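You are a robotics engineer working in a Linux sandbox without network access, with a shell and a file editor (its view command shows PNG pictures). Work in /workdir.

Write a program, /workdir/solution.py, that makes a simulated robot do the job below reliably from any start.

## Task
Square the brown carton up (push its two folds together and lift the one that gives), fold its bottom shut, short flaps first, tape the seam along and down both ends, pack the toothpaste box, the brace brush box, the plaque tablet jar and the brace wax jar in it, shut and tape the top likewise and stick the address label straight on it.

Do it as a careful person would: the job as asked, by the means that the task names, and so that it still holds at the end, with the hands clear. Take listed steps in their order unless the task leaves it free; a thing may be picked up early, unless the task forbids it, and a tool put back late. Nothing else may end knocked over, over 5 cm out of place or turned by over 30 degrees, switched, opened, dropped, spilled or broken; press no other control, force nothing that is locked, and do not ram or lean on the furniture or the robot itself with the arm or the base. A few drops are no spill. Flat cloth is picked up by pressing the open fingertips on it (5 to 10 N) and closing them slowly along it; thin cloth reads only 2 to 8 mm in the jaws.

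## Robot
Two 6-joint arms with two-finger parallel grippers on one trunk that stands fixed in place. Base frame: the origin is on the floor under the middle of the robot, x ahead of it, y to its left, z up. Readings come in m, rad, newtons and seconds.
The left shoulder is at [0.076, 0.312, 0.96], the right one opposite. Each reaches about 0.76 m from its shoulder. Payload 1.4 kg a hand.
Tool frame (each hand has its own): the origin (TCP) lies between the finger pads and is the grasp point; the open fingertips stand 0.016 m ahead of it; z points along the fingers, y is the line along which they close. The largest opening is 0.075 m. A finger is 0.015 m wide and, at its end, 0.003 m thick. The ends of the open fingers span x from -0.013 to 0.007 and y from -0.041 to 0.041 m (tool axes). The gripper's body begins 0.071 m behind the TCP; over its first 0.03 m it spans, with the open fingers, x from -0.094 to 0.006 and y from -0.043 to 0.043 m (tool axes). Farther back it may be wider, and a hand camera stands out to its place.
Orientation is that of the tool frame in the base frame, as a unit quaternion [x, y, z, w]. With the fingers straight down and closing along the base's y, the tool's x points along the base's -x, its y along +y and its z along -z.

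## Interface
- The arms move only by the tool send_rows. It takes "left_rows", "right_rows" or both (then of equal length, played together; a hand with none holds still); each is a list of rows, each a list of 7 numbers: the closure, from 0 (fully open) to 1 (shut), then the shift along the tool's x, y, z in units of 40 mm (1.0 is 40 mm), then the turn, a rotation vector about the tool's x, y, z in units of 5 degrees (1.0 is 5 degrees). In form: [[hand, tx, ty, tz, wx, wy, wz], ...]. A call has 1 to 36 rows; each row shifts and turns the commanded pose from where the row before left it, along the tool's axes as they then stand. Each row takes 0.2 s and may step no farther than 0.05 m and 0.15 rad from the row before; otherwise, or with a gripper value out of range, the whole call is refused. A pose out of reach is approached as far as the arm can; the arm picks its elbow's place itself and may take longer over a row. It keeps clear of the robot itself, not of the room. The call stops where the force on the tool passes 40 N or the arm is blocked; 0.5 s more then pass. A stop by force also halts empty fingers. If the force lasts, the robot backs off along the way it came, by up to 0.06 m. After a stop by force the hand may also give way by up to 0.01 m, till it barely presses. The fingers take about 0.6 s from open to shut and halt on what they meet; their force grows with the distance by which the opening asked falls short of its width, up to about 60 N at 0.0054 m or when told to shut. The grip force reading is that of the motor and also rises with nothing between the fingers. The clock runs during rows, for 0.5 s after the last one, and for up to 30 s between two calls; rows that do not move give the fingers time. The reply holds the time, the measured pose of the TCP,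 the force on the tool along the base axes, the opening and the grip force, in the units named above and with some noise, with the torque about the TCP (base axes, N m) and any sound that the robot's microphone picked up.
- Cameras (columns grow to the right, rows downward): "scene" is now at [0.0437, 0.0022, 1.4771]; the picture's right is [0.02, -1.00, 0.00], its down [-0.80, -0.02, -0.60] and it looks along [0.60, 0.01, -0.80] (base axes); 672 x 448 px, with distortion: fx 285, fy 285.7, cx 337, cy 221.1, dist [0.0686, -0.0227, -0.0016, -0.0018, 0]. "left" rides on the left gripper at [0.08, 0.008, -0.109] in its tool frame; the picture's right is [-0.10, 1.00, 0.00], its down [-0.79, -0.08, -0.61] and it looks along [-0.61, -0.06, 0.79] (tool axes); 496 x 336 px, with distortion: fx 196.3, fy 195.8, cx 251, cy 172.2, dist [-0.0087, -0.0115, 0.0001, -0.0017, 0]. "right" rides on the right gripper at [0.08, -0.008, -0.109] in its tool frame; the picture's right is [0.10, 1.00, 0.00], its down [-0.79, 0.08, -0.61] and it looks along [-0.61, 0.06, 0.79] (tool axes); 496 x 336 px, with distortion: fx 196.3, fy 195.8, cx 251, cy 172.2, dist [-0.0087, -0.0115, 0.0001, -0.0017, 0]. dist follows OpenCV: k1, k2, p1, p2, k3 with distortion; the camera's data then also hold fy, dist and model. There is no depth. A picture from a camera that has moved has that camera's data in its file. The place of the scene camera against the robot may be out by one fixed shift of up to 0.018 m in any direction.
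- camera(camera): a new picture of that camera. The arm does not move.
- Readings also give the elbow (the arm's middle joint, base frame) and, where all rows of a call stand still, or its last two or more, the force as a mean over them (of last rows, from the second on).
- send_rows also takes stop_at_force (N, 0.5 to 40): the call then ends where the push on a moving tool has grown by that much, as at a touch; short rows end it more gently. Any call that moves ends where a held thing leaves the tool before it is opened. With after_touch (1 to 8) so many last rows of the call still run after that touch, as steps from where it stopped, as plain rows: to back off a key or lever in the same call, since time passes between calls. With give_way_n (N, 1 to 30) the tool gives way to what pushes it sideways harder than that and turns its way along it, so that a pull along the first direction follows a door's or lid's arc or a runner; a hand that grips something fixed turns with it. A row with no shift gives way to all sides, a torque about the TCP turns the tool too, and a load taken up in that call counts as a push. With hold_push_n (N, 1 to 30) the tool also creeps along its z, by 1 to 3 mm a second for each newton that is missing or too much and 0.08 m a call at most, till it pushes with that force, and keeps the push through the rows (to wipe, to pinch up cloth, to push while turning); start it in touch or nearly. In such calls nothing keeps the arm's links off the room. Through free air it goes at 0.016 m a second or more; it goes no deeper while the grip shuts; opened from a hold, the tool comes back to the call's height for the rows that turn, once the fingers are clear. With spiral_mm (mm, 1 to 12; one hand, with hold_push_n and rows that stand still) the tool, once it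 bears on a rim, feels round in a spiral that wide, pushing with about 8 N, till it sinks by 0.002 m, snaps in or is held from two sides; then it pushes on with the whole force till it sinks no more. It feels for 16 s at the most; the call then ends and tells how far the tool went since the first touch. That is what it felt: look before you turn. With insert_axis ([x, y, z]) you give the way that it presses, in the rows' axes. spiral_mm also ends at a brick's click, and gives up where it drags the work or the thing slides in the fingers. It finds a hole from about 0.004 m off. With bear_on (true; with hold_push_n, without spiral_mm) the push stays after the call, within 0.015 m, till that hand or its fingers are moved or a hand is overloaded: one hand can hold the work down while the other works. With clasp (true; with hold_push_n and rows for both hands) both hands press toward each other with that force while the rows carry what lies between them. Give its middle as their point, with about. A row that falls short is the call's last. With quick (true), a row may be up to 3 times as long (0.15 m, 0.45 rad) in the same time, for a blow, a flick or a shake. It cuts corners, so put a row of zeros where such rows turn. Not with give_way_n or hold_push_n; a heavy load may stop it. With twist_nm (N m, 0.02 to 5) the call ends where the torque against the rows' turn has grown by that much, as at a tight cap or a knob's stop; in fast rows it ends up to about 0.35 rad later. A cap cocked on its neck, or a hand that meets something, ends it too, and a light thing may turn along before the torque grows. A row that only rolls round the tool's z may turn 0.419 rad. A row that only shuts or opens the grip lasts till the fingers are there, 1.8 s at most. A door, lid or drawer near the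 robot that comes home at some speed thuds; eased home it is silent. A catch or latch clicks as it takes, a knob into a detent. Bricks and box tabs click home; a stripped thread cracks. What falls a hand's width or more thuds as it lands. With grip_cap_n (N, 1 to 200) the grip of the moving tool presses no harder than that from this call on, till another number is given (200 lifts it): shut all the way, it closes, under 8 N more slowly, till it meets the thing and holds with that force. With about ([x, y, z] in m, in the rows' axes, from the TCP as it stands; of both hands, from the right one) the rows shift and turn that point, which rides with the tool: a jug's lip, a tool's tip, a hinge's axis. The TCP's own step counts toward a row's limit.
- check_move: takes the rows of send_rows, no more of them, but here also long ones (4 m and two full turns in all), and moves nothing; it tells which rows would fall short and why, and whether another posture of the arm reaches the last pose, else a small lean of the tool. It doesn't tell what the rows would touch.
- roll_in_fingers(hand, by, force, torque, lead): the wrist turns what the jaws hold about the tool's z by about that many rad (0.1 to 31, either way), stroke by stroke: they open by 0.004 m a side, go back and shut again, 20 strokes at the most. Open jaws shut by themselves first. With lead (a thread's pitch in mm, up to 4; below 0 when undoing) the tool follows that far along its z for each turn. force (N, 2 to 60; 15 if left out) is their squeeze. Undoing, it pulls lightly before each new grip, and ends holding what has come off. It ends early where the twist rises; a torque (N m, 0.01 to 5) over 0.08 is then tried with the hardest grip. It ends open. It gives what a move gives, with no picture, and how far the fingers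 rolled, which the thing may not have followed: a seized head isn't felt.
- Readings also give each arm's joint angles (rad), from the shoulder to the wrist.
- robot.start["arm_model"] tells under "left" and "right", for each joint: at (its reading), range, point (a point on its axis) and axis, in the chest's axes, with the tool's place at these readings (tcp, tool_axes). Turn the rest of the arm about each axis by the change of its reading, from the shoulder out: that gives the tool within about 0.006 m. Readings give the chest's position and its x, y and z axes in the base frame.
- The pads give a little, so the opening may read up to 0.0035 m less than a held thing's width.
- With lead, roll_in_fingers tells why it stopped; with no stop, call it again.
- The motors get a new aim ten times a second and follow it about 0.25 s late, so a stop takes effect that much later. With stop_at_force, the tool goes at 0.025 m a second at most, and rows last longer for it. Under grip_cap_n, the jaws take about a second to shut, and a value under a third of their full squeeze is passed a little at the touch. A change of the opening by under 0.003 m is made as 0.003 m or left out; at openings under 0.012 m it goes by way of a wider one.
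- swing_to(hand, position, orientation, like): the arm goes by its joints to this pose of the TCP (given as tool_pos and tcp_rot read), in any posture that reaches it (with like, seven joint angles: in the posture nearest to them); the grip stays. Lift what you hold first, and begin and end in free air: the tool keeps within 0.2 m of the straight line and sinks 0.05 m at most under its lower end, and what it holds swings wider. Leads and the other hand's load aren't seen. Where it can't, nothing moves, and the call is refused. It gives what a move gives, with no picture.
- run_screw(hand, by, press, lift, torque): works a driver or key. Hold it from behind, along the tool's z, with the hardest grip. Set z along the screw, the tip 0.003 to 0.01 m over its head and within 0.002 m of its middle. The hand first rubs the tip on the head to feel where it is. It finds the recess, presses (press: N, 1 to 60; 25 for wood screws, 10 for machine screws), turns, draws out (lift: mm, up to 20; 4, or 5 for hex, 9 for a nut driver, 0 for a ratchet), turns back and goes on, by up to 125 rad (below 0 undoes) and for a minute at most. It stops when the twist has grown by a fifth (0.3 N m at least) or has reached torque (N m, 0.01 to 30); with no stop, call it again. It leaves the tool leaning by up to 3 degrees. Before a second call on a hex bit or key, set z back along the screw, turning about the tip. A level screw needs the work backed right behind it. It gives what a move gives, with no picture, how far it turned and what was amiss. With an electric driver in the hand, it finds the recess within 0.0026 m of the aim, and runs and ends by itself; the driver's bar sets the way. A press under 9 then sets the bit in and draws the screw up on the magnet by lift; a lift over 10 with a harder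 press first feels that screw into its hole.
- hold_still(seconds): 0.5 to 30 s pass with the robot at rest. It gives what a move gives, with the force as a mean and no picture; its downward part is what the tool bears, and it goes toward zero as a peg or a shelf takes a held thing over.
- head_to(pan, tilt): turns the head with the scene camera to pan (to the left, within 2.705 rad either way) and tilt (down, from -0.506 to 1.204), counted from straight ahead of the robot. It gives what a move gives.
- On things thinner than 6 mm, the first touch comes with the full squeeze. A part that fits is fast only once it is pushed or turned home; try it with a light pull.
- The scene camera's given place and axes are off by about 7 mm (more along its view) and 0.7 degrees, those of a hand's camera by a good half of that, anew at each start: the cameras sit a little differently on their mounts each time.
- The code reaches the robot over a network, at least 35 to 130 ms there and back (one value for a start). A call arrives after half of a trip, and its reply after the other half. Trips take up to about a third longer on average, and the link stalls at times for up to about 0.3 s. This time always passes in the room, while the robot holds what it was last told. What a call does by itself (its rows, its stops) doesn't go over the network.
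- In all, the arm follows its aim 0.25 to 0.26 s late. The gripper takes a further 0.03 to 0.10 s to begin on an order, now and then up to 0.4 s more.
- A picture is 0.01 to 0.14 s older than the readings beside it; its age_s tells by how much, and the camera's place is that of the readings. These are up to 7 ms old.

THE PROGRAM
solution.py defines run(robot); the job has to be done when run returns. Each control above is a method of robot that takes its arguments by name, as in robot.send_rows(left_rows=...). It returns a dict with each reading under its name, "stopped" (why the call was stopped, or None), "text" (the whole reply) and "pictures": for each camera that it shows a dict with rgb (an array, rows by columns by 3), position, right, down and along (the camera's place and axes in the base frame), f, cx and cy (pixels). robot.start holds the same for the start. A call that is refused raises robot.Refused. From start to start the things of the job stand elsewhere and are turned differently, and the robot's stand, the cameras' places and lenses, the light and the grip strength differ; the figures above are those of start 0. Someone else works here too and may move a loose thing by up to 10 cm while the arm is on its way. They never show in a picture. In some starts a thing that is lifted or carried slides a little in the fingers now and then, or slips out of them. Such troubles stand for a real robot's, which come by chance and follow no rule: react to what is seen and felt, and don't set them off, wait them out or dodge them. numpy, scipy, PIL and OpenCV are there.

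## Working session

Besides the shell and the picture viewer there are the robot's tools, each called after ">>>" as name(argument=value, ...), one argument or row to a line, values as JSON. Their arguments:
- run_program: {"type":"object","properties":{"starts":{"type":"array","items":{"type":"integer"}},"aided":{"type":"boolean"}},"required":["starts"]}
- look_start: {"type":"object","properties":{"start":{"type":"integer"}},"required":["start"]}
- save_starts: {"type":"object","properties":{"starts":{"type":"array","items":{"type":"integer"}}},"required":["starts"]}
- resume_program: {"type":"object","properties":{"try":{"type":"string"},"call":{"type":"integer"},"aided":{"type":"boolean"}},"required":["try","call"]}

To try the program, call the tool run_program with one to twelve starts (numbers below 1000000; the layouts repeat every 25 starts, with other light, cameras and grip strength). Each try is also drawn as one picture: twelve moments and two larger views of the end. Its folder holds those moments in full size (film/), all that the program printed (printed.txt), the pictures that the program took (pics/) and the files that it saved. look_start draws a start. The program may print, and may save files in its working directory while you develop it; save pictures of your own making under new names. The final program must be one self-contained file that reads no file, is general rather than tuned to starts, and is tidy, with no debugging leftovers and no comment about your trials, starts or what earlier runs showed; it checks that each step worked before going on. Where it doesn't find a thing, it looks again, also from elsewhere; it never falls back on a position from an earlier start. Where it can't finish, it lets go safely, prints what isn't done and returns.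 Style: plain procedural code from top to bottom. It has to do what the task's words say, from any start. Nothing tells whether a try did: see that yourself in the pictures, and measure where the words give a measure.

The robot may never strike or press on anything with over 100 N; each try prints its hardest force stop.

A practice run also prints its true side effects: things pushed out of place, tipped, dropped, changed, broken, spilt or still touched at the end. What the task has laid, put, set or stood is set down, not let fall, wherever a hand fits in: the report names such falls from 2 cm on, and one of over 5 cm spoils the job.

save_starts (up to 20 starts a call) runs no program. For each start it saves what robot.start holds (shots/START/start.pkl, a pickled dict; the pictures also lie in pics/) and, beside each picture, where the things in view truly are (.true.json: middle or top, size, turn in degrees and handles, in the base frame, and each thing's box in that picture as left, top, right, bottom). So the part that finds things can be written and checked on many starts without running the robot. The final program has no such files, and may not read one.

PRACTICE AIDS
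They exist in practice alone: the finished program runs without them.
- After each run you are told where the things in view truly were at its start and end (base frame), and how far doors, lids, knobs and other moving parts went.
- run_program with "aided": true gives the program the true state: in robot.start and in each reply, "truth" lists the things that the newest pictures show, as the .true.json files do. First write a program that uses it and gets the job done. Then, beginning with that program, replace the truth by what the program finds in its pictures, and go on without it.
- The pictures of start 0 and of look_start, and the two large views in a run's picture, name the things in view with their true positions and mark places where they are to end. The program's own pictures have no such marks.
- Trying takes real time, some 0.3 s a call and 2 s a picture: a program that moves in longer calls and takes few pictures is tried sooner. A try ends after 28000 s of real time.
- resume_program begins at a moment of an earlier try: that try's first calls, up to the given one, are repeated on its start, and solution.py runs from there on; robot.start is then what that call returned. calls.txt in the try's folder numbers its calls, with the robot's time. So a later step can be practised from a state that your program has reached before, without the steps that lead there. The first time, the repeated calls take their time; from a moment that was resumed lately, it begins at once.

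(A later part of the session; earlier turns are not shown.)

```bash
cd /workdir && sed -n 1,470p dev/job.py
```

```text
def within(box, v, u, height):
    """A point given by its place over the carton's footprint and its height over the table."""
    return box.c + rz(box.yaw) @ V(v, u, height)


def relative(box, point):
    return (point - box.c) @ rz(box.yaw)


def outside(points, box, half=(0.0735, 0.1035)):
    """How far points lie from a rectangle on the table, by default the footprint of the standing carton."""
    return np.linalg.norm(np.maximum(abs(relative(box, points))[..., :2] - half, 0), axis=-1)


# ---------------------------------------------------------------- finding the carton, and calibrating on it

def sample(view, points):
    """Log colours at these points of the room."""
    uv = pixels(view, points).astype(np.float32)
    colours = cv2.remap(view.log, uv.reshape(-1, uv.shape[-2], 2), None, cv2.INTER_LINEAR)
    return colours.reshape(*uv.shape[:-1], 3)


def faces(box):
    """Points spread over the carton's panels."""
    quads, shares = carton_quads(box), np.linspace(0.08, 0.92, 4)
    return np.concatenate([quads[:, 0] + a * (quads[:, 1] - quads[:, 0]) + b * (quads[:, 3] - quads[:, 0])
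                           for a in shares for b in shares])


def unevenness(view, points):
    """How far the colours at these points are from being one and the same brown, or tape."""
    colours = sample(view, points)
    warmth = colours[..., 0] - colours[..., 2]
    middle = np.median(warmth, axis=-1)
    off = warmth - middle[..., None]
    return np.where(S.taped & (off > 0.28), 0, np.minimum(abs(off), 0.1)).mean(-1) + (abs(middle - 0.65) > 0.35)


def likely_places(view, box, reach, turn):
    """Places around the expected one at which the carton's outline would hold the most even brown."""
    steps = np.arange(-reach, reach + 0.001, 0.012)
    shifts = np.array([V(x, y, 0) for x in steps for y in steps])
    points, ranked = faces(box) - box.c, []
    for yaw in np.arange(-turn, turn + 1, 5):
        uneven = unevenness(view, box.c + shifts[:, None] + points @ rz(yaw).T)
        ranked.append((uneven.min(), *shifts[uneven.argmin(), :2], yaw))
    return [changed(box, np.r_[t[1:], np.zeros(5)]) for t in sorted(ranked)[:4]]


def expect(box, place=0.012, yaw=4.0, skew=2.0, flaps=3.0):
    """Follow the carton anew from this guess, with these doubts."""
    S.box = S.guess = box
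    follow(np.r_[place, place, yaw, skew, np.broadcast_to(flaps, 4)])


def accept(result):
    believe(result)
    S.box = changed(S.guess, S.x[N:])


def find_carton(*guesses, reach=0.12, turn=20, **doubts):
    """With the arms out of the way, search the scene picture for the carton in any of the guessed states."""
    rest()
    view, results = look("scene"), []
    for box in [box for guess in guesses for box in [guess] + likely_places(view, guess, reach, turn)]:
        expect(box, **doubts)
        result = sight(view, shape_of(box))
        view.p, view.R = camera_pose("scene", view.picture, result.x)
        results.append((result.score - 800 * unevenness(view, faces(changed(box, result.x[N:]))), result, box))
    _, result, box = max(results, key=lambda entry: entry[0]); say("  scene", [f"{e[0]:.0f}/{e[1].score:.0f}" for e in results], f"{result.share:.2f}")
    require(result.share > 0.3, "the carton is not to be seen")
    expect(box, **doubts)
    accept(result)
    S.view = develop("scene", view.picture)
    return S.box


def glance(side, view=None):
    """Improve what is known of the carton and of this arm from its camera. Tells whether the carton was there."""
    result = sight(view or look(side), shape_of(S.guess))
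    there = result.count * result.share > 7
    if there:
        accept(result)
    return there


def facing(target, R, distance):
    """The pose from which a hand's camera has the target just above its fingertips."""
    return target - distance * unit(R @ V(-0.36, 0, 1)) - R @ V(0.08, 0, -0.109), R, JAWS


def correct(measure, measured, doubt):
    """A Kalman step for a direct measurement."""
    H = np.array([(measure(S.x + step) - measure(S.x)) / 1e-4 for step in 1e-4 * np.eye(len(S.x))]).T
    gain = np.linalg.solve(H @ S.P @ H.T + doubt ** 2 * np.eye(len(H)), H @ S.P).T
    believe(SimpleNamespace(x=S.x + gain @ (measured - measure(S.x)), P=S.P - gain @ H @ S.P))


def calibrate_mount(side, views):
    """Place a hand's camera by its open fingertips, the only dark things that all its views share."""
    def expected(x):
        (offset, mount), x = S.mount[side], x[FIRST[side]:]
        corners = np.array([V(0.005, y, TIP) for y in (-0.039, 0.039)])
        return pixels(views[0], corners, (offset + x[9:12], turned(x[12:15]) @ mount)).ravel()

    light, found = np.max([view.rgb[..., 0] for view in views], axis=0).astype(np.float32), []
    for u, v in np.rint(expected(S.x)).astype(int).reshape(2, 2):
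        patch = cv2.resize(light[v - 18:v + 22, u - 22:u + 22], None, fx=4, fy=4, interpolation=cv2.INTER_CUBIC)
        dark = patch < (np.percentile(patch, 4) + np.percentile(patch[:40], 30)) / 2
        labels = cv2.connectedComponents(dark.astype(np.uint8))[1]
        rows, columns = np.nonzero(labels == np.bincount(labels[-8:][dark[-8:]], minlength=2).argmax())
        top = rows < rows.min() + 5
        found += [u - 22 + (columns[top].mean() - 1.5) / 4, v - 18 + (rows.min() - 2) / 4]
    error = found - expected(S.x)
    if abs(error).max() < 17 and abs(error[1] - error[3]) < 3.5:
        correct(expected, V(*found), 0.7)


def calibrate():
    """Find the flat carton, then learn each arm's joint offsets from three views of it."""
    S.x, S.P = np.zeros(N), np.diag(DOUBT ** 2)
    box = find_carton(S.box, reach=0.2, turn=30, skew=0.2, flaps=0.3)
    S.tint["scene"] = np.median(sample(S.view, faces(box)), axis=0)
    for side, s in MIRROR.items():
        views = []
        for azimuth, tilt, roll in ((40, 22, 0), (65, 30, 75), (45, 25, -65)):
            swing(**{side: facing(within(box, 0, -0.07, 0), lean(azimuth * s, tilt, roll * s), 0.32)}, wait=1)
            views.append(look(side))
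        rest(side)
        calibrate_mount(side, views)
        require(sum(glance(side, view) for view in views) > 1, "the carton was not to be seen from the hand")
        S.tint[side] = np.median([np.median(sample(view, faces(S.box)[::2]), axis=0) for view in views], axis=0)
    box = S.box
    require(size(find_carton(box, skew=0.2, flaps=0.3).c - box.c) < 0.008, "the carton has moved")


# ---------------------------------------------------------------- finding the other things by their colours

# Each test takes red over green, green over blue and lightness, all as logarithms and relative to the carton.
COLOURS = {
    "red": lambda a, b, light: (a > 0.42) & (b < 0.12),
    "orange": lambda a, b, light: (a > 0.1) & (a < 0.5) & (b > 0.25),
    "purple": lambda a, b, light: (a > -0.1) & (b < -0.6),
    "green": lambda a, b, light: (a < -0.42) & (b > -0.22),
    "blue": lambda a, b, light: (a < -0.27) & (b < -0.48) & (b < 0.6 * a - 0.1),
    "dark": lambda a, b, light: (b < -0.25) & (a > -0.5) & (light < -0.25),
    "white": lambda a, b, light: (b < -0.15) & (light > 0.25),
    "not wood": lambda a, b, light: b < -0.15,
}
CELL = 0.0015


def coloured(view, colour, points):
    c = sample(view, points) - S.tint[view.name]
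    return COLOURS[colour](c[..., 0] - c[..., 1], c[..., 1] - c[..., 2], c.mean(-1)) & (c.mean(-1) > -2.5)


def colour_map(view, colour, height, middle, half):
    """Where a level square shows the colour, with x along the columns, and the place of its first cell."""
    xs, ys = middle[:2, None] + np.arange(-half, half, CELL)
    points = np.stack(np.broadcast_arrays(xs, ys[:, None], TABLE + height), -1)
    return coloured(view, colour, points).astype(np.uint8), points[0, 0, :2]


def morphed(mask, operation, width):
    return cv2.morphologyEx(mask, operation, cv2.getStructuringElement(cv2.MORPH_ELLIPSE, (int(width / CELL) | 1,) * 2))


def patch(view, colour, height, sides, near, reach, join=0.005, yaw=0):
    """The patch of a colour, this high over the table and near a place and yaw, whose sides are most like those given."""
    mask, origin = colour_map(view, colour, height, near, reach + sides[0])
    for operation, width in ((cv2.MORPH_OPEN, 0.004), (cv2.MORPH_CLOSE, join), (cv2.MORPH_OPEN, min(sides[1] / 4, 0.018))):
        mask = morphed(mask, operation, width)
        contours = cv2.findContours(mask, cv2.RETR_EXTERNAL, cv2.CHAIN_APPROX_NONE)[0]
        cv2.drawContours(mask, contours, -1, 1, cv2.FILLED)
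    found = []
    for contour in contours:
        corners = cv2.boxPoints(cv2.minAreaRect(contour)) * CELL + origin
        short, long = sorted(corners[[0, 2]] - corners[1], key=size)
        misfit = max(abs(size(long) - sides[0]), abs(size(short) - sides[1])) / (0.012 + 0.12 * sides[0])
        if misfit < 1 and size(corners.mean(0) - near[:2]) < reach:
            found.append(SimpleNamespace(c=on_table(corners.mean(0)), yaw=yaw + wrap(heading(long) - yaw, 180), misfit=misfit))
    return min(found, key=lambda thing: thing.misfit, default=None)


def gun_marks(side):
    """Points of the lying gun: on its handle, around it, on the rim of its roll and on its hub."""
    handle = [V(x, 0, 0.04) for x in np.linspace(-0.06, 0.04, 8)]
    around = [V(x, y, 0.035) for x in (-0.06, -0.02, 0.02) for y in (-0.03, 0.03)] + [V(-0.085, 0, 0.035)] * 2
    rim = [HUB + V(0.048 * cos(a), 0.048 * sin(a), 0.048) for a in range(-15, 196, 30)]
    hub = [HUB + V(0.025 * cos(a), 0.025 * sin(a), 0.055) for a in range(0, 360, 45)]
    return np.array([handle, around, rim, hub]) * V(1, side, 1)


def see_gun(view, near, reach):
    """The lying gun, by the middle of its handle. Its yaw points to the roller; its side is -1 if it lies upside down."""
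    mask, origin = colour_map(view, "red", 0.04, near, reach)
    cells = np.argwhere(morphed(mask, cv2.MORPH_OPEN, 0.012)[::3, ::3])
    if not len(cells):
        return None
    places, found = np.c_[origin + 3 * CELL * cells[:, ::-1], np.full(len(cells), TABLE)], []
    for side in (1, -1):
        for yaw in range(-180, 180, 3):
            points = places[:, None, None] + gun_marks(side) @ rz(yaw).T
            handle, around, rim, hub = coloured(view, "red", points).mean(2).T
            scores = handle - around + rim / 2 + coloured(view, "orange", points[:, 2]).mean(1) + (hub > 0.7) * side / 4
            found.append(SimpleNamespace(c=places[scores == scores.max()].mean(0), yaw=yaw, side=side, score=scores.max()))
    gun = max(found, key=lambda gun: gun.score); say("  gun", view.name, mm(gun.c[:2]), gun.yaw, gun.side, round(gun.score, 2))
    handle = gun.side > 0 and patch(view, "red", 0.029, (0.133, 0.03), gun.c, 0.035, yaw=gun.yaw)
    if handle:
        gun.c, gun.yaw = handle.c, handle.yaw
    return gun if gun.score > 1.4 else None


def survey():
    """Note where the tray, the gun, the label feeder and the table's front edge are."""
    view, c = look("scene"), S.box.c
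    S.tray = patch(view, "not wood", 0.008, (0.282, 0.172), c + 0.24 * Y, 0.2)
    S.gun = see_gun(view, c - 0.33 * Y, 0.3)
    S.feeder = patch(view, "dark", 0.0375, (0.16, 0.155), c - 0.48 * Y, 0.25, join=0.012)
    require(S.tray and S.gun and S.feeder, "the tray, the tape gun and the label feeder are not all to be seen")
    line = on_table(S.tray.c) - np.arange(0.15, 0.3, CELL)[:, None] * X
    S.front = line[coloured(view, "not wood", line).argmax(), 0]


def plan():
    """Choose where the carton is squared up, where it is stood and packed, where it is taped, and where the gun waits."""
    S.spot = on_table(V(max(0.39, S.tray.c[0] - 0.1), S.tray.c[1] - 0.245))
    S.stand = on_table(V(max(0.42, S.tray.c[0] - 0.11), min(S.spot[1], 0.03)))
    S.bench = carton(V(min(S.tray.c[0] + 0.045, 0.465), min(S.tray.c[1] - 0.25, 0.02)), 54, 90)
    S.parking = parking_place(); say("park", mm(S.parking.c), round(S.parking.yaw))


# ---------------------------------------------------------------- the tape gun

# Places in the gun's axes, from the middle of its handle: x toward the roller, y toward the roll, z up as it lies.
ROLLER, HUB, WEIGHT = V(0.233, -0.032, 0), V(0.122, 0.03, 0), V(0.112, 0.016, -0.004)
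GRASPS = {"plain": (V(0.007, 0, -0.002), lean(0, 20)), "reversed": (V(0.047, 0, -0.002), lean(0, 20, 180)),
          "from the far side": (V(0.02, 0, -0.002), lean(0, -20, 180)), "by the end": (V(-0.045, 0, 0), lean(0, 0, 180))}


def lying(gun, lift=0.0):
    """The place of the roller and the axes of a gun on the table."""
    return gun.c + rz(gun.yaw) @ ROLLER + (0.029 + lift) * Z, rz(gun.yaw)


def holding(roller, G, force=(0, 0, 0), carried=1.0, grasp=None):
    """The way point at which the held gun has this roller place and these axes, and pushes with a force."""
    offset, R = grasp or S.grasp
    loads = (4 * carried * Z, roller + G @ (WEIGHT - ROLLER)), (V(*force), roller)
    return loaded("right", roller + G @ (offset - ROLLER), G @ R, *loads)


def held_gun():
    (p, R), (offset, turn) = pose("right"), S.grasp
    return p + R @ turn.T @ (ROLLER - offset), R @ turn.T


def find_gun():
    """Look for the gun in the scene picture, or else from the right hand, which sees behind the carton."""
    rest()
    gun = see_gun(look("scene"), V(0.55, -0.2), 0.45)
    if not gun:
        swing(right=at("right", V(0.5, -0.25, 1.0), lean(35, 30), gap=JAWS), wait=1)
        gun = see_gun(look("right"), V(0.65, -0.1), 0.3)
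    require(gun, "the tape gun is not to be seen")
    return gun


def grip_gun(way, cap=200):
    def over(lift):
        return (*holding(*lying(S.gun, lift), carried=0), 0.055)

    S.grasp = GRASPS[way]
    for _ in range(4):
        swing(right=over(0.1), wait=1)
        before, S.gun = S.gun, see_gun(look("right"), S.gun.c, 0.15) or find_gun()
        if size(S.gun.c - before.c) < 0.02:
            break
    S.home = S.home or S.gun
    swing(right=over(0.08))
    go(right=[over(0.05), over(0)], step=0.015)
    grip("right", 0, cap, wait=3 if cap > 60 else 12, thing="gun")
    require(0.017 < opening("right") < 0.026, "the tape gun's handle was missed")


def take_gun(way):
    grip_gun(way)
    S.pivot["right"] = S.grasp[1].T @ (ROLLER - S.grasp[0])
    go(right=holding(*lying(S.gun, 0.015)), step=0.01)
    go(right=[holding(*lying(S.gun, 0.08)), aloft(S.gun)], step=0.025)


def aloft(place):
    """The gun flat above a place, higher than the label feeder and a little away from the carton."""
    roller, G = lying(place, 0.1)
    return holding(roller - 0.04 * Y, G)


def lay_gun(place):
    swing(right=aloft(place))
    go(right=[holding(*lying(place, lift)) for lift in (0.08, 0.012)], step=0.03)
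    go(right=holding(*lying(place, -0.002), carried=0), step=0.005)
    S.gun, S.pivot["right"] = place, TIP * Z
    grip("right", 0.055, wait=2)
    go(right=(aim("right")[0] + 0.1 * Z, None))


def parking_place():
    """A free place where the gun lies across the arm, so that the wrist can take it in either grasp."""
    def beside(c, half):
        return outside(points, SimpleNamespace(c=c, yaw=0), half)

    discs = np.array([V(-0.065, 0, 0), V(0, 0, 0), V(0.06, 0, 0), HUB, V(0.19, -0.01, 0), ROLLER])
    radii, ranked = V(0.05, 0.04, 0.035, 0.058, 0.03, 0.02), []
    for x in np.arange(0.25, 0.59, 0.015):
        for y in np.arange(-0.52, -0.2, 0.015):
            for across in (67, 76, 85, 94, 103):
                gun = SimpleNamespace(c=on_table(V(x, y)), yaw=heading(V(x - 0.06, y + 0.3)) + across)
                points = gun.c + discs @ rz(gun.yaw).T
                gaps = np.min([beside(S.bench.c, 0) - 0.127, beside(S.bench.c - 0.05 * X, (0.12, 0.105)),
                               beside(S.feeder.c - 0.01 * X, (0.075, 0.064)), S.tray.c[0] + 0.19 - points[:, 0]], axis=0)
                margin = min((gaps - radii).min(), points[3, 0] - S.front - 0.05, 0.035)
                ranked.append((margin - 0.0004 * abs(across - 85) - 0.01 * size(points[3] - S.gun.c), gun))
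    for _, gun in sorted(ranked, key=lambda entry: -entry[0]):
        if min(room("right", *holding(*lying(gun, lift), grasp=grasp)) for grasp in (GRASPS["plain"], GRASPS["reversed"]) for lift in (0, 0.1)) > 5:
            return gun
    raise Trouble("there is no room to turn the tape gun")


def clearance(p, R):
    """How far a hand at this pose keeps from the carton and the label feeder."""
    points = p + np.array([V(0, 0, 0), V(-0.044, 0, -0.09), V(0.09, 0, -0.118)]) @ R.T
    feeder = np.hypot(outside(points, S.feeder, 0.06), np.maximum(points[:, 2] - TABLE - 0.075, 0))
    return (np.minimum(outside(points, S.box), feeder) - V(0.025, 0.055, 0.025)).min()


def lane():
    """The y of the free strip of table between the carton and the label feeder."""
    return (S.bench.c[1] + S.feeder.c[1]) / 2 - 0.035


def draw_gun():
    """Press on the roll of a gun that cannot be gripped where it lies, and slide it into the lane, lengthwise and nearer."""
    def press(share, R, lift=0.0, down=0.0):
        return at("right", start + share * shift + lift * Z, rz(share * turn) @ R, down * (0.4 * share * unit(shift) - Z), 0.05)

    def merit(R):
        poses = [press(share, R)[:2] for share in (0, 0.5, 1)]
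        return min(6, *[room("right", *p) for p in poses], *[500 * clearance(*p) for p in poses]) - R[2, 2]

    start = S.gun.c + rz(S.gun.yaw) @ (WEIGHT * V(1, S.gun.side, 0)) + 0.057 * Z
    aside = lane() - start[1]
    shift = V(max(S.front + 0.1, 0.4) - start[0] if abs(aside) < 0.07 else 0, aside, 0)
    shift, turn = unit(shift) * min(size(shift), 0.14), -np.clip(wrap(S.gun.yaw, 180), -35, 35)
    R = max((lean(azimuth, tilt) for azimuth in range(-60, 61, 15) for tilt in range(10, 51, 5)), key=merit); say("  draw", mm(start), mm(shift), round(turn), np.round(R[:, 2], 2), round(merit(R), 1))
    require(merit(R) > -3, "the tape gun lies out of reach")
    swing(right=press(0, R, 0.08))
    go(right=press(0, R, 0.02), step=0.02)
    go(right=[press(0, R, -0.002), press(0, R, down=10)], step=0.005); tr("on roll", mm(tips("right") - start))
    go(right=[press(share, R, down=10) for share in (0.5, 1)], step=0.008, turn=2.3); tr("drawn", mm(tips("right") - start))
    point, R = tips("right"), pose("right")[1]
    go(right=[at("right", point, R, -4 * Z), at("right", point + 0.06 * Z, R)], step=0.015)
    find_carton(S.box, reach=0.08)


def turn_gun_over():
    """Grip the handle's end so lightly that the gun hangs down from the fingers, and lay it in the lane on its other side."""
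    def hand(point, R, load=4.0):
        return loaded("right", point, R, (load * Z, point))

    def arc(foot, angle, yaw, lift=0.0):
        return foot + 0.28 * (Z * sin(angle) - rz(yaw)[:, 0] * cos(angle)) + (0.029 - 0.017 * sin(angle) + lift) * Z

    grip_gun("by the end", 12)
    yaw, R = S.gun.yaw, aim("right")[1]
    foot = S.gun.c + 0.235 * rz(yaw)[:, 0]
    go(right=[hand(arc(foot - back * rz(yaw)[:, 0], angle, yaw), R, 2) for angle, back in ((20, 0), (45, 0.06), (70, 0.13))], step=0.012); tr("raised", *gn())
    go(right=hand(arc(foot - 0.21 * rz(yaw)[:, 0], 90, yaw, 0.025), R), step=0.012); tr("hangs", *gn())
    foot = on_table(V(max(S.front + 0.22, 0.54), lane()))
    swing(right=hand(arc(foot - 0.1 * X, 90, 0, 0.025), lean(0, 25))); tr("turned", *gn())
    go(right=hand(arc(foot, 80, 0, 0.02), lean(0, 40)), step=0.015, turn=3); tr("over", *gn())
    go(right=[hand(arc(foot, angle, 0), lean(0, angle / 2), 2) for angle in (75, 60, 45, 30, 15, 5)], step=0.012, turn=3); tr("low", *gn())
    go(right=hand(arc(foot, 0, 0, -0.002), DOWN, 0), step=0.005)
    grip("right", 0.055, wait=2)
    go(right=(aim("right")[0] + 0.1 * Z, None))


def park_gun():
    """Bring the gun to its parking place, right side up, from wherever it lies."""
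    def fits(way):
        poses = [holding(*lying(place, lift), grasp=GRASPS[way]) for place in (S.gun, S.parking) for lift in (0, 0.1)]
        return clearance(*poses[0]) > 0 and min(room("right", *p) for p in poses) > -2

    for _ in range(10):
        gun = S.gun = find_gun()
        parked = size(gun.c - S.parking.c) < 0.05 and abs(wrap(gun.yaw - S.parking.yaw)) < 25
        ways = [way for way in list(GRASPS)[:3] if fits(way) and (gun.c + rz(gun.yaw) @ HUB)[1] < S.box.c[1] - 0.15]; say("  ways", parked, ways)
        if parked and gun.side > 0:
            return
        if parked:
            turn_gun_over()
        elif ways:
            take_gun(ways[0])
            lay_gun(S.parking)
        else:
            draw_gun()
    raise Trouble("the tape gun cannot be fetched")


def put_gun_back():
    park_gun()
    take_gun("plain")
    lay_gun(S.home)
    gun = find_gun()
    require(size(gun.c - S.home.c) < 0.035 and abs(wrap(gun.yaw - S.home.yaw)) < 20, "the tape gun is not back in its place")


# ---------------------------------------------------------------- squaring the carton up

def slide(points, goals, turns, force):
    """Press both shut hands on the carton at two points and slide them to two goals."""
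    swing(**{s: at(s, points[s] + 0.09 * Z, turns[s], gap=0) for s in SIDES})
    go(**{s: at(s, points[s] + 0.02 * Z, turns[s]) for s in SIDES})
    go(**{s: [at(s, points[s] - 0.002 * Z, turns[s]), at(s, points[s], turns[s], -force * Z)] for s in SIDES}, step=0.005)
    lag = {s: np.zeros(3) for s in SIDES}
    for share in (0.34, 0.67, 1, 1, 1):
        wanted = goals(share)
        go(**{s: at(s, wanted[s] + lag[s], turns[s], -force * Z) for s in SIDES}, step=0.01)
        errors = {s: (wanted[s] - tips(s)) * V(1, 1, 0) for s in SIDES}
        lag = {s: lag[s] + 0.8 * errors[s] for s in SIDES}
        if share == 1 and max(map(size, errors.values())) < 0.004:
            break
    go(**{s: at(s, tips(s), turns[s], -force / 2 * Z) for s in SIDES}, step=0.012)
    go(**{s: at(s, tips(s) + 0.06 * Z, turns[s]) for s in SIDES}, step=0.02)


def drag(box, c, yaw, spots, turns, force):
    """Slide the carton to a place and yaw by pressing on two spots of it."""
    def goals(share):
        moved = carton(box.c + share * (c - box.c), box.yaw + share * (yaw - box.yaw), box.skew)
        return {s: within(moved, *spots[s]) for s in SIDES}
    slide(goals(0), goals, turns, force)
    box.c, box.yaw = on_table(c), yaw


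def make_room():
    """Bring the gun and the flat carton apart, so that a hand fits at each fold."""
    S.gun = find_gun()
    behind = S.spot[0] + 0.13 - (S.gun.c + rz(S.gun.yaw) @ HUB)[0]
    beside = S.gun.c[1] + 0.066 * abs(sin(S.gun.yaw)) - (S.spot[1] - 0.335)
    if behind > 0.012 or beside > 0.008:
        take_gun("plain")
        lay_gun(SimpleNamespace(c=on_table(V(S.gun.c[0] + max(behind, 0), min(S.gun.c[1], S.spot[1] - 0.335))), yaw=0))
    for _ in range(3):
        box = find_carton(S.box, skew=0.2, flaps=0.3)
        if size(box.c - S.spot) < 0.015 and abs(box.yaw) < 6:
            return
        drag(box, S.spot, 0, {"left": (0, 0.04, 0.01), "right": (0, -0.17, 0.012)},
             {"left": lean(-45, 15), "right": lean(20, 15)}, 4)
    box = find_carton(S.box, skew=0.2, flaps=0.3)
    require(size(box.c - S.spot) < 0.03 and abs(box.yaw) < 12, "the flat carton does not slide")


# Angle of the lifted wall, push toward the left fold, push down, and the hand's tilt.
RAISING = ((26, 14, 0, 19.5), (32, 11, 0, 19.5), (45, 8, 0, 19.5), (58, 6, 0, 23), (70, 5, 0, 27), (80, 4.5, 0, 31),
           (90, 4.5, 3, 31), (97, 4.5, 9, 31))
```

```bash
cd /workdir && sed -n 471,900p dev/job.py
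```

```text
OVERBENDING = ((105, 3, 8.5, 31), (115, 1, 7.5, 31), (125, 0, 6.5, 31), (133, 0, 6, 31), (139, 0, 6, 31))


def square_up():
    """The left hand stops the left fold. The right one pushes the right fold toward it, lifts it and overbends it."""
    if S.box.skew > 165:
        make_room()
    box, opened = S.box, 180 - S.box.skew
    G, x = rz(box.yaw), -0.035
    RL, RR = G @ lean(-90, 26, -90), G @ lean(90, 19.5, 90)
    start = V(x, -0.242, 0)

    def stop(push, down=18):
        return at("left", within(box, x, 0.111, 0.002), RL, G @ V(0, -push, -down))

    def arc(angle, push, down=0, tilt=19.5, clear=0.0):
        risen = V(0, WIDTH * (1 - cos(angle)), WIDTH * sin(angle) - 0.005)
        force = push * unit(V(0, WIDTH + LENGTH, 0) - risen) - down * Z
        return at("right", within(box, *(start + risen + V(0, -clear, clear))), G @ lean(90, tilt, 90), G @ force, 0.015)

    def fold():
        return relative(box, tips("right")) - start

    swing(left=at("left", within(box, x, 0.114, 0.07), RL, gap=0), right=arc(opened, 0, clear=0.06), wait=1)
    require(glance("left") and size(S.box.c - box.c) < 0.012, "the carton has moved")
    go(left=at("left", within(box, x, 0.112, 0.018), RL), right=arc(opened, 0, clear=0.022), step=0.02)
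    go(left=[at("left", within(box, x, 0.111, 0.002), RL, 4 * RL[:, 2]), stop(0)], step=0.005)
    if opened < 15:
        go(right=at("right", within(box, x, -0.266, 0.002), RR, 3 * RR[:, 2]), step=0.005)
        start[2] = relative(box, tips("right"))[2]; tr("table", mm(relative(box, tips("left"))), mm(relative(box, tips("right"))))
        go(right=at("right", within(box, x, -0.238, start[2] - 0.002), RR, G @ V(0, 3, -3)), step=0.005)
        start[1] = relative(box, tips("left"))[1] - 0.353
        go(left=stop(4), right=arc(2, 7, 2), step=0.005)
        start[1] += fold()[1]; tr("2", mm(relative(box, tips("left"))), mm(relative(box, tips("right"))))
        go(left=stop(5), right=arc(8, 7), step=0.005)
        go(left=stop(12), right=arc(10, 18), step=0.01, turn=2.3); tr("10", mm(fold()))
        require(fold()[1] < 0.025, "the finger slipped off the carton's fold")
        go(right=arc(20, 17), step=0.006, turn=2.3); tr("20", mm(fold()))
        require(fold()[1] < 0.035, "the finger slipped off the carton's fold")
    go(left=[stop(7)] * 3 + [stop(4, 14)], right=[arc(*stage) for stage in RAISING if stage[0] > opened], step=0.01, turn=2.3); tr("97", mm(fold()))
    go(left=[at("left", within(box, x, 0.135, 0.04), RL), at("left", within(box, x, 0.25, 0.12), RL),
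             at("left", within(box, x, 0.33, 0.2), G @ lean(-90, 10, -90))], step=0.03); tr("free", mm(fold()))
    go(right=[arc(*stage) for stage in OVERBENDING], step=0.01); tr("139", mm(fold()))
    bent = 180 - np.degrees(np.arcsin(min((fold()[2] + 0.005) / WIDTH, 1)))
    slid = fold()[1] - WIDTH * (1 - cos(bent))
    start[1] += slid
    go(right=[arc(angle, 0, 1, 31) for angle in (130, 120, 110, 100)] + [arc(95, 0, 0, 35, clear=0.04)], step=0.015)
    box = recheck(variant(c=within(box, 0, slid + 0.005, 0), skew=max(235 - bent, 99)), skew=6); say("  felt", round(bent), mm(slid))
    require(box.skew < 106, "the carton did not stay square")


def pinching(slant, pitch):
    """Jaws that close across a level flap from the front left, then pitched down toward the far side."""
    return rot(Y, pitch) @ lean(-slant, 90, 90)


def stand_up():
    """Pinch the uppermost near flap of the lying carton and swing the carton onto its far end."""
    if not S.box.lying:
        return
    box, yaw, lower = S.box, 10, S.box.lower
    G, spot = rz(box.yaw), V(-0.095, 0.01, 0)
    roof, R = carton_quads(box)[0].mean(0), rz(box.yaw) @ pinching(47, 30)
    middle, goal = roof - 0.0718 * Z, S.stand
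    foot = HINGE[0] + (BOARD if lower else FLAP[0])

    def swung(share, clear=0.012, over=0):
        c, B = middle + share * (goal - middle), rz(box.yaw + share * (yaw - box.yaw))
        c[2] = TABLE + foot * sin(90 * share) + 0.0735 * cos(90 * share) + clear
        return at("left", c + B @ rot(Y, 90 * share) @ (spot + 0.0718 * Z), B @ pinching(47, max(30, 90 * share + over)))

    swing(left=at("left", roof + G @ (spot + V(-0.05, 0.02, 0.06)), R, gap=0.056), wait=1)
    require(glance("left") and size(S.box.c - box.c) < 0.012, "the carton has moved")
    go(left=[at("left", roof + G @ (spot + shift), R) for shift in (V(-0.04, 0.015, -0.008), V(0, 0, -0.008))], step=0.015)
    go(left=at("left", roof + G @ (spot + V(0.004, 0, 0.012)), R, gap=0.015), step=0.005)
    grip("left", 0, cap=20, thing="carton"); tr("pinched", opening("left"))
    go(left=[swung(share) for share in (0.1, 0.2, 0.33, 0.5)] + [swung(share, 0.02, 8) for share in (0.65, 0.8, 1)], step=0.015, turn=5.7); tr("hang")
    go(left=swung(1, -0.002), step=0.005, turn=2.3); tr("down")
    grip("left", 0.05)
    p, R = aim("left")
    go(left=(p - 0.07 * R[:, 2], R), step=0.02)
    recheck(carton(goal, yaw, box.skew + 4 * (not lower), lower=lower), reach=0.06, skew=4)


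def variant(**changes):
    return SimpleNamespace(**{**vars(S.box), **changes})


def best_angle(views, box, flap):
    """The carton with one flap at whichever of its usual angles fits all the views best."""
    def merit(rival):
        expect(rival, place=0.005, yaw=2, skew=1, flaps=5)
        return sum(sight(view, shape_of(rival)).score for view in views)

    angles = [box.upper[flap]] + [angle for angle in (0, 27, 52, 88) if abs(angle - box.upper[flap]) > 12]
    return max((changed(box, np.r_[np.zeros(4), (angle - box.upper[flap]) * np.eye(4)[flap]]) for angle in angles), key=merit)


def recheck(guess, *doubtful, reach=0.05, **doubts):
    """Find the opened carton in the scene picture, look at it from both hands, and read the doubtful flaps' angles."""
    box = find_carton(guess, reach=reach, **doubts)
    views = [S.view]
    for side, s in MIRROR.items():
        swing(**{side: facing(within(box, 0, 0, 0.12), lean(50 * s, 25), 0.33)}, wait=1)
        views.append(look(side))
    rest()
    if doubtful:
        for flap in doubtful:
            box = best_angle(views, box, flap)
        expect(box, flaps=5)
    require(all(glance(view.name, view) for view in views[not doubtful:]), "the carton has moved")
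    return S.box


# ---------------------------------------------------------------- folding the flaps

FAR, LEFT, NEAR, RIGHT = range(4)
LEVER = 0.054


def crease(box, flap):
    """The middle of a flap's crease, on the inner face, and the directions out of the carton and along the crease."""
    a, b = carton_quads(box)[3 * flap + 1, :2]
    out = np.cross(unit(b - a), Z)
    return (a + b) / 2 - out * BOARD / 2, out, unit(b - a)


def leading(R, out, angle, gap):
    """From between the fingertips to the edge that touches a flap at this angle: the outer pad's, if the jaws are open."""
    x, y, _ = np.clip(5 * (out * cos(angle) + Z * sin(angle)) @ R, -1, 1)
    return R @ V(-0.0015 - 0.0065 * x, np.sign(out @ R[:, 1]) * gap / 2 if gap else -0.003 * y, 0)


def on_flap(side, flap, R, angle, reach, push=0.0, clear=0.0, inward=0.0, lift=0.0, gap=0.0, lead=0.0):
    """Fingertips on a flap's outer face, this far from the crease, pushing across it and level inward, and leading it by an angle.

    Short flaps are pushed toward the long diagonal, which squares a skewed carton instead of collapsing it.
    """
    c, out, along = crease(S.box, flap)
    c = c + flap % 2 * np.interp(S.box.skew, [90, 97, 100, 120], [0, 0.008, 0.022, 0.028]) * along
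    normal, radial = out * cos(angle + lead) + Z * sin(angle + lead), Z * cos(angle + lead) - out * sin(angle + lead)
    point = c + reach * radial + (BOARD + clear) * normal - leading(R, out, angle, gap) + lift * Z
    line = unit((S.box.c - c) * V(1, 1, 0))
    return at(side, point, R, (push * cos(angle) + inward) * line - push * sin(angle) * Z, gap)


def felt(side, flap, near):
    """The angle of the flap that this hand's tips lie on, and how far from the crease they lie."""
    c, out, _ = crease(S.box, flap)
    d = tips(side) + leading(pose(side)[1], out, near, S.gap[side]) - c
    d = V(d[2], -d @ out)
    return wrap(heading(d) - 80) + 80 + np.degrees(np.arcsin(min(BOARD / size(d), 1))), size(d)


def toward(flap, tilt, roll=0):
    """A hand that leans in over a flap from outside."""
    return lean(S.box.yaw + 90 * flap + 180, tilt, roll)


def break_crease(side, flap, R, gap, push, brace):
    """Bend a fresh crease with a pad, pushing harder as long as it resists. brace(force) is the other hand's way point."""
    other, angle, reach, most = SIDES[side == "left"], max(S.box.upper[flap], 0), LEVER, push + 6
    go(**{side: on_flap(side, flap, R, angle, reach, gap=gap), other: brace(0)}, step=0.005)
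    for _ in range(10):
        force = push * np.interp(angle, [25, 55], [1, 0.7])
        go(**{side: on_flap(side, flap, R, angle, reach, force, gap=gap, lead=12), other: brace(force * cos(angle + 18))}, step=0.005)
        before, (angle, lever) = angle, felt(side, flap, angle); tr(f"bend {flap} {force:.1f} {angle:.0f}:{lever*1000:.0f}", mm(relative(S.box, tips(side))), mm(relative(S.box, tips(other))))
        require(0.033 < lever < 0.074, "the finger slipped on a flap")
        if angle > 58:
            return
        reach = np.clip(reach + 0.6 * (LEVER - lever), LEVER - 0.008, LEVER + 0.012)
        if angle < before + 8:
            push = min(push + 1.5, most)
    require(angle > 45, "a flap does not fold")


def break_short_creases():
    """Bend one short flap after the other with the pads of open jaws, while the other hand backs the carton."""
    flaps, G = {"left": LEFT, "right": RIGHT}, rz(S.box.yaw)
    turns = {s: G @ rot(Y, -25) @ G.T @ toward(flaps[s], 12, 90 * MIRROR[s]) for s in SIDES}

    def astride(side, angle, reach, **how):
        return on_flap(side, flaps[side], turns[side], angle, reach, gap=0.055, **how)

    left, right = S.box.upper[[LEFT, RIGHT]]
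    if min(left, right) > 17:
        return
    swing(**{s: astride(s, 0, 0.057, clear=0.02, lift=0.05) for s in SIDES})
    if right < 17:
        go(right=astride("right", 0, 0.057, clear=0.018), left=astride("left", 0, 0.026, clear=0.018), step=0.02)
        break_crease("right", RIGHT, turns["right"], 0.055, 6, lambda force: astride("left", 0, 0.026, inward=force))
        go(right=[astride("right", 50, 0.055), astride("right", 35, 0.05, clear=0.004)],
           left=[astride("left", 0, 0.026), astride("left", 0, 0.035, clear=0.01)], step=0.01)
    go(right=astride("right", 35, 0.024, clear=0.006), left=astride("left", 0, 0.057, clear=0.01), step=0.01)
    break_crease("left", LEFT, turns["left"], 0.055, 6, lambda force: astride("right", 35, 0.024, inward=force))
    go(left=[astride("left", 45, 0.055), astride("left", 30, 0.057, clear=0.01), astride("left", 30, 0.057, clear=0.01, lift=0.05)],
       right=[astride("right", 35, 0.024), astride("right", 30, 0.04, clear=0.01), astride("right", 30, 0.057, clear=0.01, lift=0.05)], step=0.012); tr("broken")
    box = recheck(variant(upper=V(0, 28, 0, 26), skew=min(S.box.skew, 95)), LEFT, RIGHT, flaps=(3, 8, 3, 8))
    require(min(box.upper[[LEFT, RIGHT]]) > 15, "the short flaps do not bend")


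def fold_short_flaps():
    """Overbend both short flaps together so that they rest level."""
    flaps = {"left": LEFT, "right": RIGHT}

    def way(side, angle, **how):
        tilt = np.interp(angle, [55, 90, 115, 135, 150, 168], [50, 40, 35, 28, 21, 15])
        return on_flap(side, flaps[side], toward(flaps[side], tilt), angle, 0.048, **how)

    break_short_creases(); mark("broken")
    swing(**{s: way(s, 28, clear=0.02, lift=0.05) for s in SIDES})
    go(**{s: way(s, 28, clear=0.015) for s in SIDES}, step=0.02)
    go(**{s: [way(s, 35)] + [way(s, angle, push=3) for angle in (55, 70, 85, 100, 120)] for s in SIDES}, step=0.006); tr("120", [round(felt(s, flaps[s], 120)[0]) for s in SIDES])
    go(**{s: [way(s, 135, push=4), way(s, 150, push=5), way(s, 168, push=6)] for s in SIDES}, step=0.004); tr("168", [round(felt(s, flaps[s], 160)[0]) for s in SIDES])
    go(**{s: [way(s, angle) for angle in (155, 140, 120, 100, 80)] + [way(s, 70, clear=0.015, lift=0.07)] for s in SIDES}, step=0.01)
    box = recheck(variant(upper=V(0, 87, 0, 87), skew=93), LEFT, RIGHT, flaps=(4, 8, 4, 8))
    require(min(box.upper[[LEFT, RIGHT]]) > 80, "the short flaps do not stay down")


def turn_carton():
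    """Carry the standing carton by its near flap to where it is taped."""
    box, c, yaw = S.box, S.bench.c, S.bench.yaw

    def way(share, lift=0.0, gap=None):
        moved = changed(box, np.r_[share * (c - box.c)[:2], share * (yaw - box.yaw), np.zeros(5)])
        middle, out, along = crease(moved, NEAR)
        return at("left", middle + out * BOARD / 2 - 0.01 * along + (0.042 + lift) * Z, rz(moved.yaw) @ pinching(45, 90), gap=gap)

    swing(left=way(0, 0.07, 0.05), wait=1)
    require(glance("left") and size(S.box.c - box.c) < 0.012, "the carton has moved")
    go(left=way(0), step=0.015)
    grip("left", 0.015)
    grip("left", 0, cap=25, thing="carton")
    go(left=[way(share, 0.003) for share in (0.25, 0.5, 0.75, 1)], step=0.012, turn=4)
    go(left=way(1, -0.001), step=0.005)
    grip("left", 0.045, wait=3)
    go(left=way(1, 0.07), step=0.02)
    box = recheck(variant(c=c, yaw=yaw))
    require(size(box.c - c) < 0.025 and abs(box.yaw - yaw) < 8, "the carton did not come along")


def along_seam(tilt):
    """The left hand leaning in over the carton's left end, with its jaws across the seam."""
    return lean(S.box.yaw - 90, tilt)


def over_far_flap(outward):
    """The left hand along the far flap, leaning away from the right one."""
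    return rot(rz(S.box.yaw) @ Y, outward) @ along_seam(30)


def fold_near_flap():
    """The right hand folds the near flap while the shut left one backs the carton low on the far flap."""
    R = toward(NEAR, 28, -90)

    def near(angle, reach, **how):
        return on_flap("right", NEAR, R, angle, reach, gap=0.035, **how)

    def back(**how):
        return on_flap("left", FAR, over_far_flap(33), 0, 0.026, **how)

    if S.box.upper[NEAR] > 38:
        return
    swing(left=back(clear=0.025, lift=0.08), right=near(0, LEVER, clear=0.018, lift=0.05))
    go(left=back(clear=0.018), right=near(0, LEVER, clear=0.015), step=0.02)
    break_crease("right", NEAR, R, 0.035, 8, lambda force: back(inward=force))
    go(right=[near(78, 0.05, push=6), near(90, 0.046, push=10)], left=[back(), back(clear=0.01)], step=0.005); tr("near down", np.round(felt("right", NEAR, 90), 3))
    go(right=[near(70, 0.046, clear=0.005), near(50, 0.052, clear=0.01), near(50, 0.052, clear=0.02, lift=0.05)],
       left=[back(clear=0.02), back(clear=0.025, lift=0.08)], step=0.01)
    box = recheck(variant(upper=V(0, 88, 52, 88)), NEAR, flaps=(4, 3, 8, 3))
    require(box.upper[NEAR] > 38, "the near flap does not stay folded")


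def fold_far_flap():
    """The right hand's open jaws hold the near flap, the short flaps and the carton down; the left hand folds the far flap."""
    R = toward(NEAR, 35, -90)

    def far(angle, reach, **how):
        return on_flap("left", FAR, over_far_flap(12), angle, reach, gap=0.04, **how)

    def hold(lift=0.0, away=0.0, down=0.0, inward=0.0):
        c, out, _ = crease(S.box, NEAR)
        point = c + (0.01 + away - 0.025 * cos(35)) * out + (0.004 + lift - 0.025 * sin(35)) * Z
        return at("right", point, R, -inward * out - down * Z, gap=0.05)

    if S.box.upper[FAR] > 38:
        return
    swing(left=far(0, 0.057, clear=0.018, lift=0.05), right=hold(0.09, 0.013))
    go(left=far(0, 0.057, clear=0.015), right=hold(0.05, 0.008), step=0.02)
    go(right=[hold(0.02, 0.007, 3), hold(0.003, 0.003, 10), hold(down=14)], step=0.005); tr("cradle", mm(relative(S.box, tips("right"))))
    require(tips("right")[2] < crease(S.box, NEAR)[0][2], "the near flap does not go down")
    break_crease("left", FAR, over_far_flap(12), 0.04, 8, lambda force: hold(down=14, inward=max(force - 4, 0)))
    go(left=[far(78, 0.048, push=6), far(90, 0.042, push=11)], right=hold(down=12), step=0.005); tr("far down", np.round(felt("left", FAR, 90), 3))
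    go(left=[far(70, 0.04, clear=0.005), far(50, 0.05, clear=0.01), far(50, 0.05, clear=0.02, lift=0.05)],
       right=[hold(0.01, 0, 5), hold(0.04, 0.008), hold(0.09, 0.023)], step=0.01)
    box = recheck(variant(upper=V(50, 88, 52, 88)), FAR, flaps=(10, 3, 6, 3))
    require(min(box.upper[[FAR, NEAR]]) > 35, "the long flaps do not stay folded")


# ---------------------------------------------------------------- taping

END, TAIL = LENGTH / 2 + BOARD + 0.012, (0.043, 0.048)


def on_top(v, u, height=0.0):
    """A point over the shut long flaps."""
    return within(S.box, v, u, crease(S.box, FAR)[0][2] - TABLE + BOARD + height)


def rolling(u, height, pitch, along=0.0, down=0.0, v=0.0):
    """The upright gun with its roller's axle at this place by the seam and its handle pitched forward."""
    G = rz(S.box.yaw)
    axes = G @ rot(X, -pitch) @ np.array([[0, 0, -1], [0, -1, 0], [-1, 0, 0]])
    return holding(on_top(v, u, height), axes, G @ V(0, along, -down))


def aside():
    """The upright gun beside the carton, where it can be turned over."""
    return rolling(-0.16, TABLE + 0.19 - on_top(0, 0)[2], 0, v=-0.11)


def straddle(height, down=0.0, back=0.0):
    """The left hand's open jaws on both long flaps, pushing down and back toward the right end."""
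    return at("left", on_top(0, 0.065, height), along_seam(35), rz(S.box.yaw) @ V(0, -back, -down), 0.07)


def steady(height, down=0.0, v=0.05):
    """The shut left hand on the far flap, out of the gun's way."""
    return at("left", on_top(v, 0.02, height), lean(-82, 60, -30), -down * Z, 0)


def rips():
    """How often the tape has been heard to come off its roll, as it does while it is being laid."""
    return S.heard.count("rip")


def align_gun(view):
    """Learn from the sides of its tape roll how the upright gun has shifted and turned between the pads."""
    (roller, G), (offset, turn), found = held_gun(), S.grasp, []
    marks = np.array([[HUB + V(0.057 * cos(a), -0.057 * sin(a), z) for a in range(0, 126, 5)] for z in (-0.02, 0.02, -0.025, 0.025)])
    shifts = np.arange(-0.012, 0.0121, 0.001)
    for angle in np.arange(-20, 20.1, 0.5):
        points = offset - ROLLER + shifts[:, None, None, None] * Z + (marks - offset) @ rot(Y, angle).T
        scores = coloured(view, "orange", roller + points @ G.T).mean(2) @ V(1, 1, -1, -1) / 2
        found += [(score, shift, angle) for score, shift in zip(scores, shifts)]
    found = np.array(found)
    score, shift, angle = found[found[:, 0] > found[:, 0].max() - 0.05].mean(0); say("  aligned", round(score, 2), mm(shift), round(angle, 1))
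    require(score > 0.4, "the tape gun does not sit in the fingers")
    S.grasp = offset - shift * Z, rot(Y, -angle) @ turn


def shut_long_flaps():
    """Bring the upright gun before the right end, then press both long flaps down with the left hand."""
    swing(right=aside())
    go(right=[rolling(-0.16, -0.01, 0, v=-0.04), rolling(-END - 0.02, -TAIL[0], -8)], step=0.03)
    swing(left=straddle(0.1), wait=1)
    view = look("left")
    require(glance("left", view), "the carton has moved")
    align_gun(develop("left", view.picture))
    go(left=straddle(0.04), right=rolling(-END - 0.02, -TAIL[0], -8), step=0.015)
    go(left=[straddle(0.025, 2), straddle(0.012, 8), straddle(0, 16)], step=0.005); tr("straddle", mm(relative(S.box, tips("left") - on_top(0, 0) + S.box.c)))


def tape_first_end(push):
    """Roll up the right end, hop over its edge and roll on to the middle. Tells whether the tape came along."""
    go(right=[rolling(-END + 0.003, -TAIL[0], -8), rolling(-END, -TAIL[0], -8, push)], left=[straddle(0, 16), straddle(0, 16, push - 3)], step=0.004); tr("press", *where())
    go(right=[rolling(-END, -0.02, -8, push, -0.5), rolling(-END, -0.012, -8, push - 1)], step=0.004); tr("up", *where())
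    before = rips()
    go(right=[rolling(-END - 0.003, -0.011, -8), rolling(-END - 0.003, 0.006, -5), rolling(-END + 0.006, 0.02, -3)], left=straddle(0, 16), step=0.005)
    for u in (-0.089, -0.076):
        go(right=[rolling(u, 0.02, 0), rolling(u, 0.008, 0), rolling(u, 0.01, 0, 0, push)], step=0.004); tr("land", *where())
        if held_gun()[0][2] > on_top(0, 0)[2] - 0.003:
            break
        go(right=[rolling(-END - 0.003, 0.006, -5), rolling(-END + 0.006, 0.025, -3)], step=0.005)
    go(right=rolling(-0.015, 0.01, 0, 0.5, push), step=0.006); tr("mid", *where())
    if rips() > before + 1:
        return True
    go(right=[rolling(-0.015, 0.03, 0), rolling(-END - 0.015, 0.03, -5), rolling(-END - 0.015, -TAIL[0], -8)], step=0.012)


def tape_seam():
    """From the middle on the tape holds the flaps, so the left hand moves aside."""
    go(left=[straddle(0.004, 8), straddle(0.008), straddle(0.05)], step=0.008)
    go(left=[at("left", on_top(0.08, 0.1, 0.06), along_seam(45), gap=0), steady(0.05, v=0.12)])
    go(right=[rolling(0.03, 0.01, 15, 0, 7), rolling(0.08, 0.01, 45, 0, 7)], step=0.006, turn=3); tr("late", *where())
    go(left=[steady(0.03), steady(0.01)], step=0.015)
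    go(left=[steady(0), steady(0, 19)], step=0.005); tr("hold", mm(relative(S.box, tips("left") - on_top(0, 0) + S.box.c)))


def tape_second_end(push):
    """Roll to the edge, hop over it and roll down the left end. Tells whether the tape came along."""
    go(right=rolling(0.098, 0.01, 52, 0.3, push), step=0.004); tr("end", *where())
    top, before = (held_gun()[0] - on_top(0, 0))[2] - 0.012, rips()
    go(right=[rolling(0.1, top + 0.014, 52), rolling(END + 0.006, top + 0.008, 52), rolling(END + 0.006, top - 0.009, 52)], step=0.004); tr("edge", *where())
    go(right=[rolling(END, top - 0.009, 52, -1), rolling(END, top - 0.011, 52, 2 - push), rolling(END, top - 0.014, 52, -push, 0.5),
              rolling(END, -TAIL[1], 52, -push, 0.5)], step=0.004); tr("down", *where())
    if rips() > before:
        return True
    go(right=[rolling(END + 0.012, -TAIL[1], 52), rolling(END + 0.012, 0.03, 52), rolling(0.075, 0.03, 52)], step=0.012)
    go(right=[rolling(0.075, 0.01, 52), rolling(0.075, 0.01, 52, 0, push)], step=0.004)


def cut_tape():
    """Pitch the gun back till its blade cuts the tape, and take both hands off."""
    for pitch in (42, 32, 22):
        before = len(S.heard)
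        go(right=rolling(END + 0.0004 * (45 - pitch), 0.002 - TAIL[1], pitch, -3), step=0.004, turn=2); tr("cut", pitch, *where())
        if S.heard[before:][-1:] == ["snap"]:
            break
    go(right=[rolling(END + 0.012, 0.002 - TAIL[1], pitch), rolling(END + 0.025, 0.002 - TAIL[1], 40)], step=0.01); tr("off", *where())
    go(left=[steady(0.003, 6), steady(0.008), steady(0.06, v=0.09)], step=0.008)
    rest("left")
    go(right=[rolling(END + 0.03, 0.06, 30), rolling(0, 0.08, 10), aside()], step=0.03)


def tape():
    """One strip up the right end, along the seam and down the left end, while the left hand holds the carton."""
    park_gun()
    take_gun("reversed")
    shut_long_flaps()
    S.heard = []
    require(any(tape_first_end(push) for push in (7, 8.5, 10)), "the tape does not stick")
    tape_seam()
    down = any(tape_second_end(push) for push in (7, 8.5))
    try:
        cut_tape()
        lay_gun(S.parking)
    except Trouble:
        let_go(); say("MISHAP after the strip")
    S.taped = True
```

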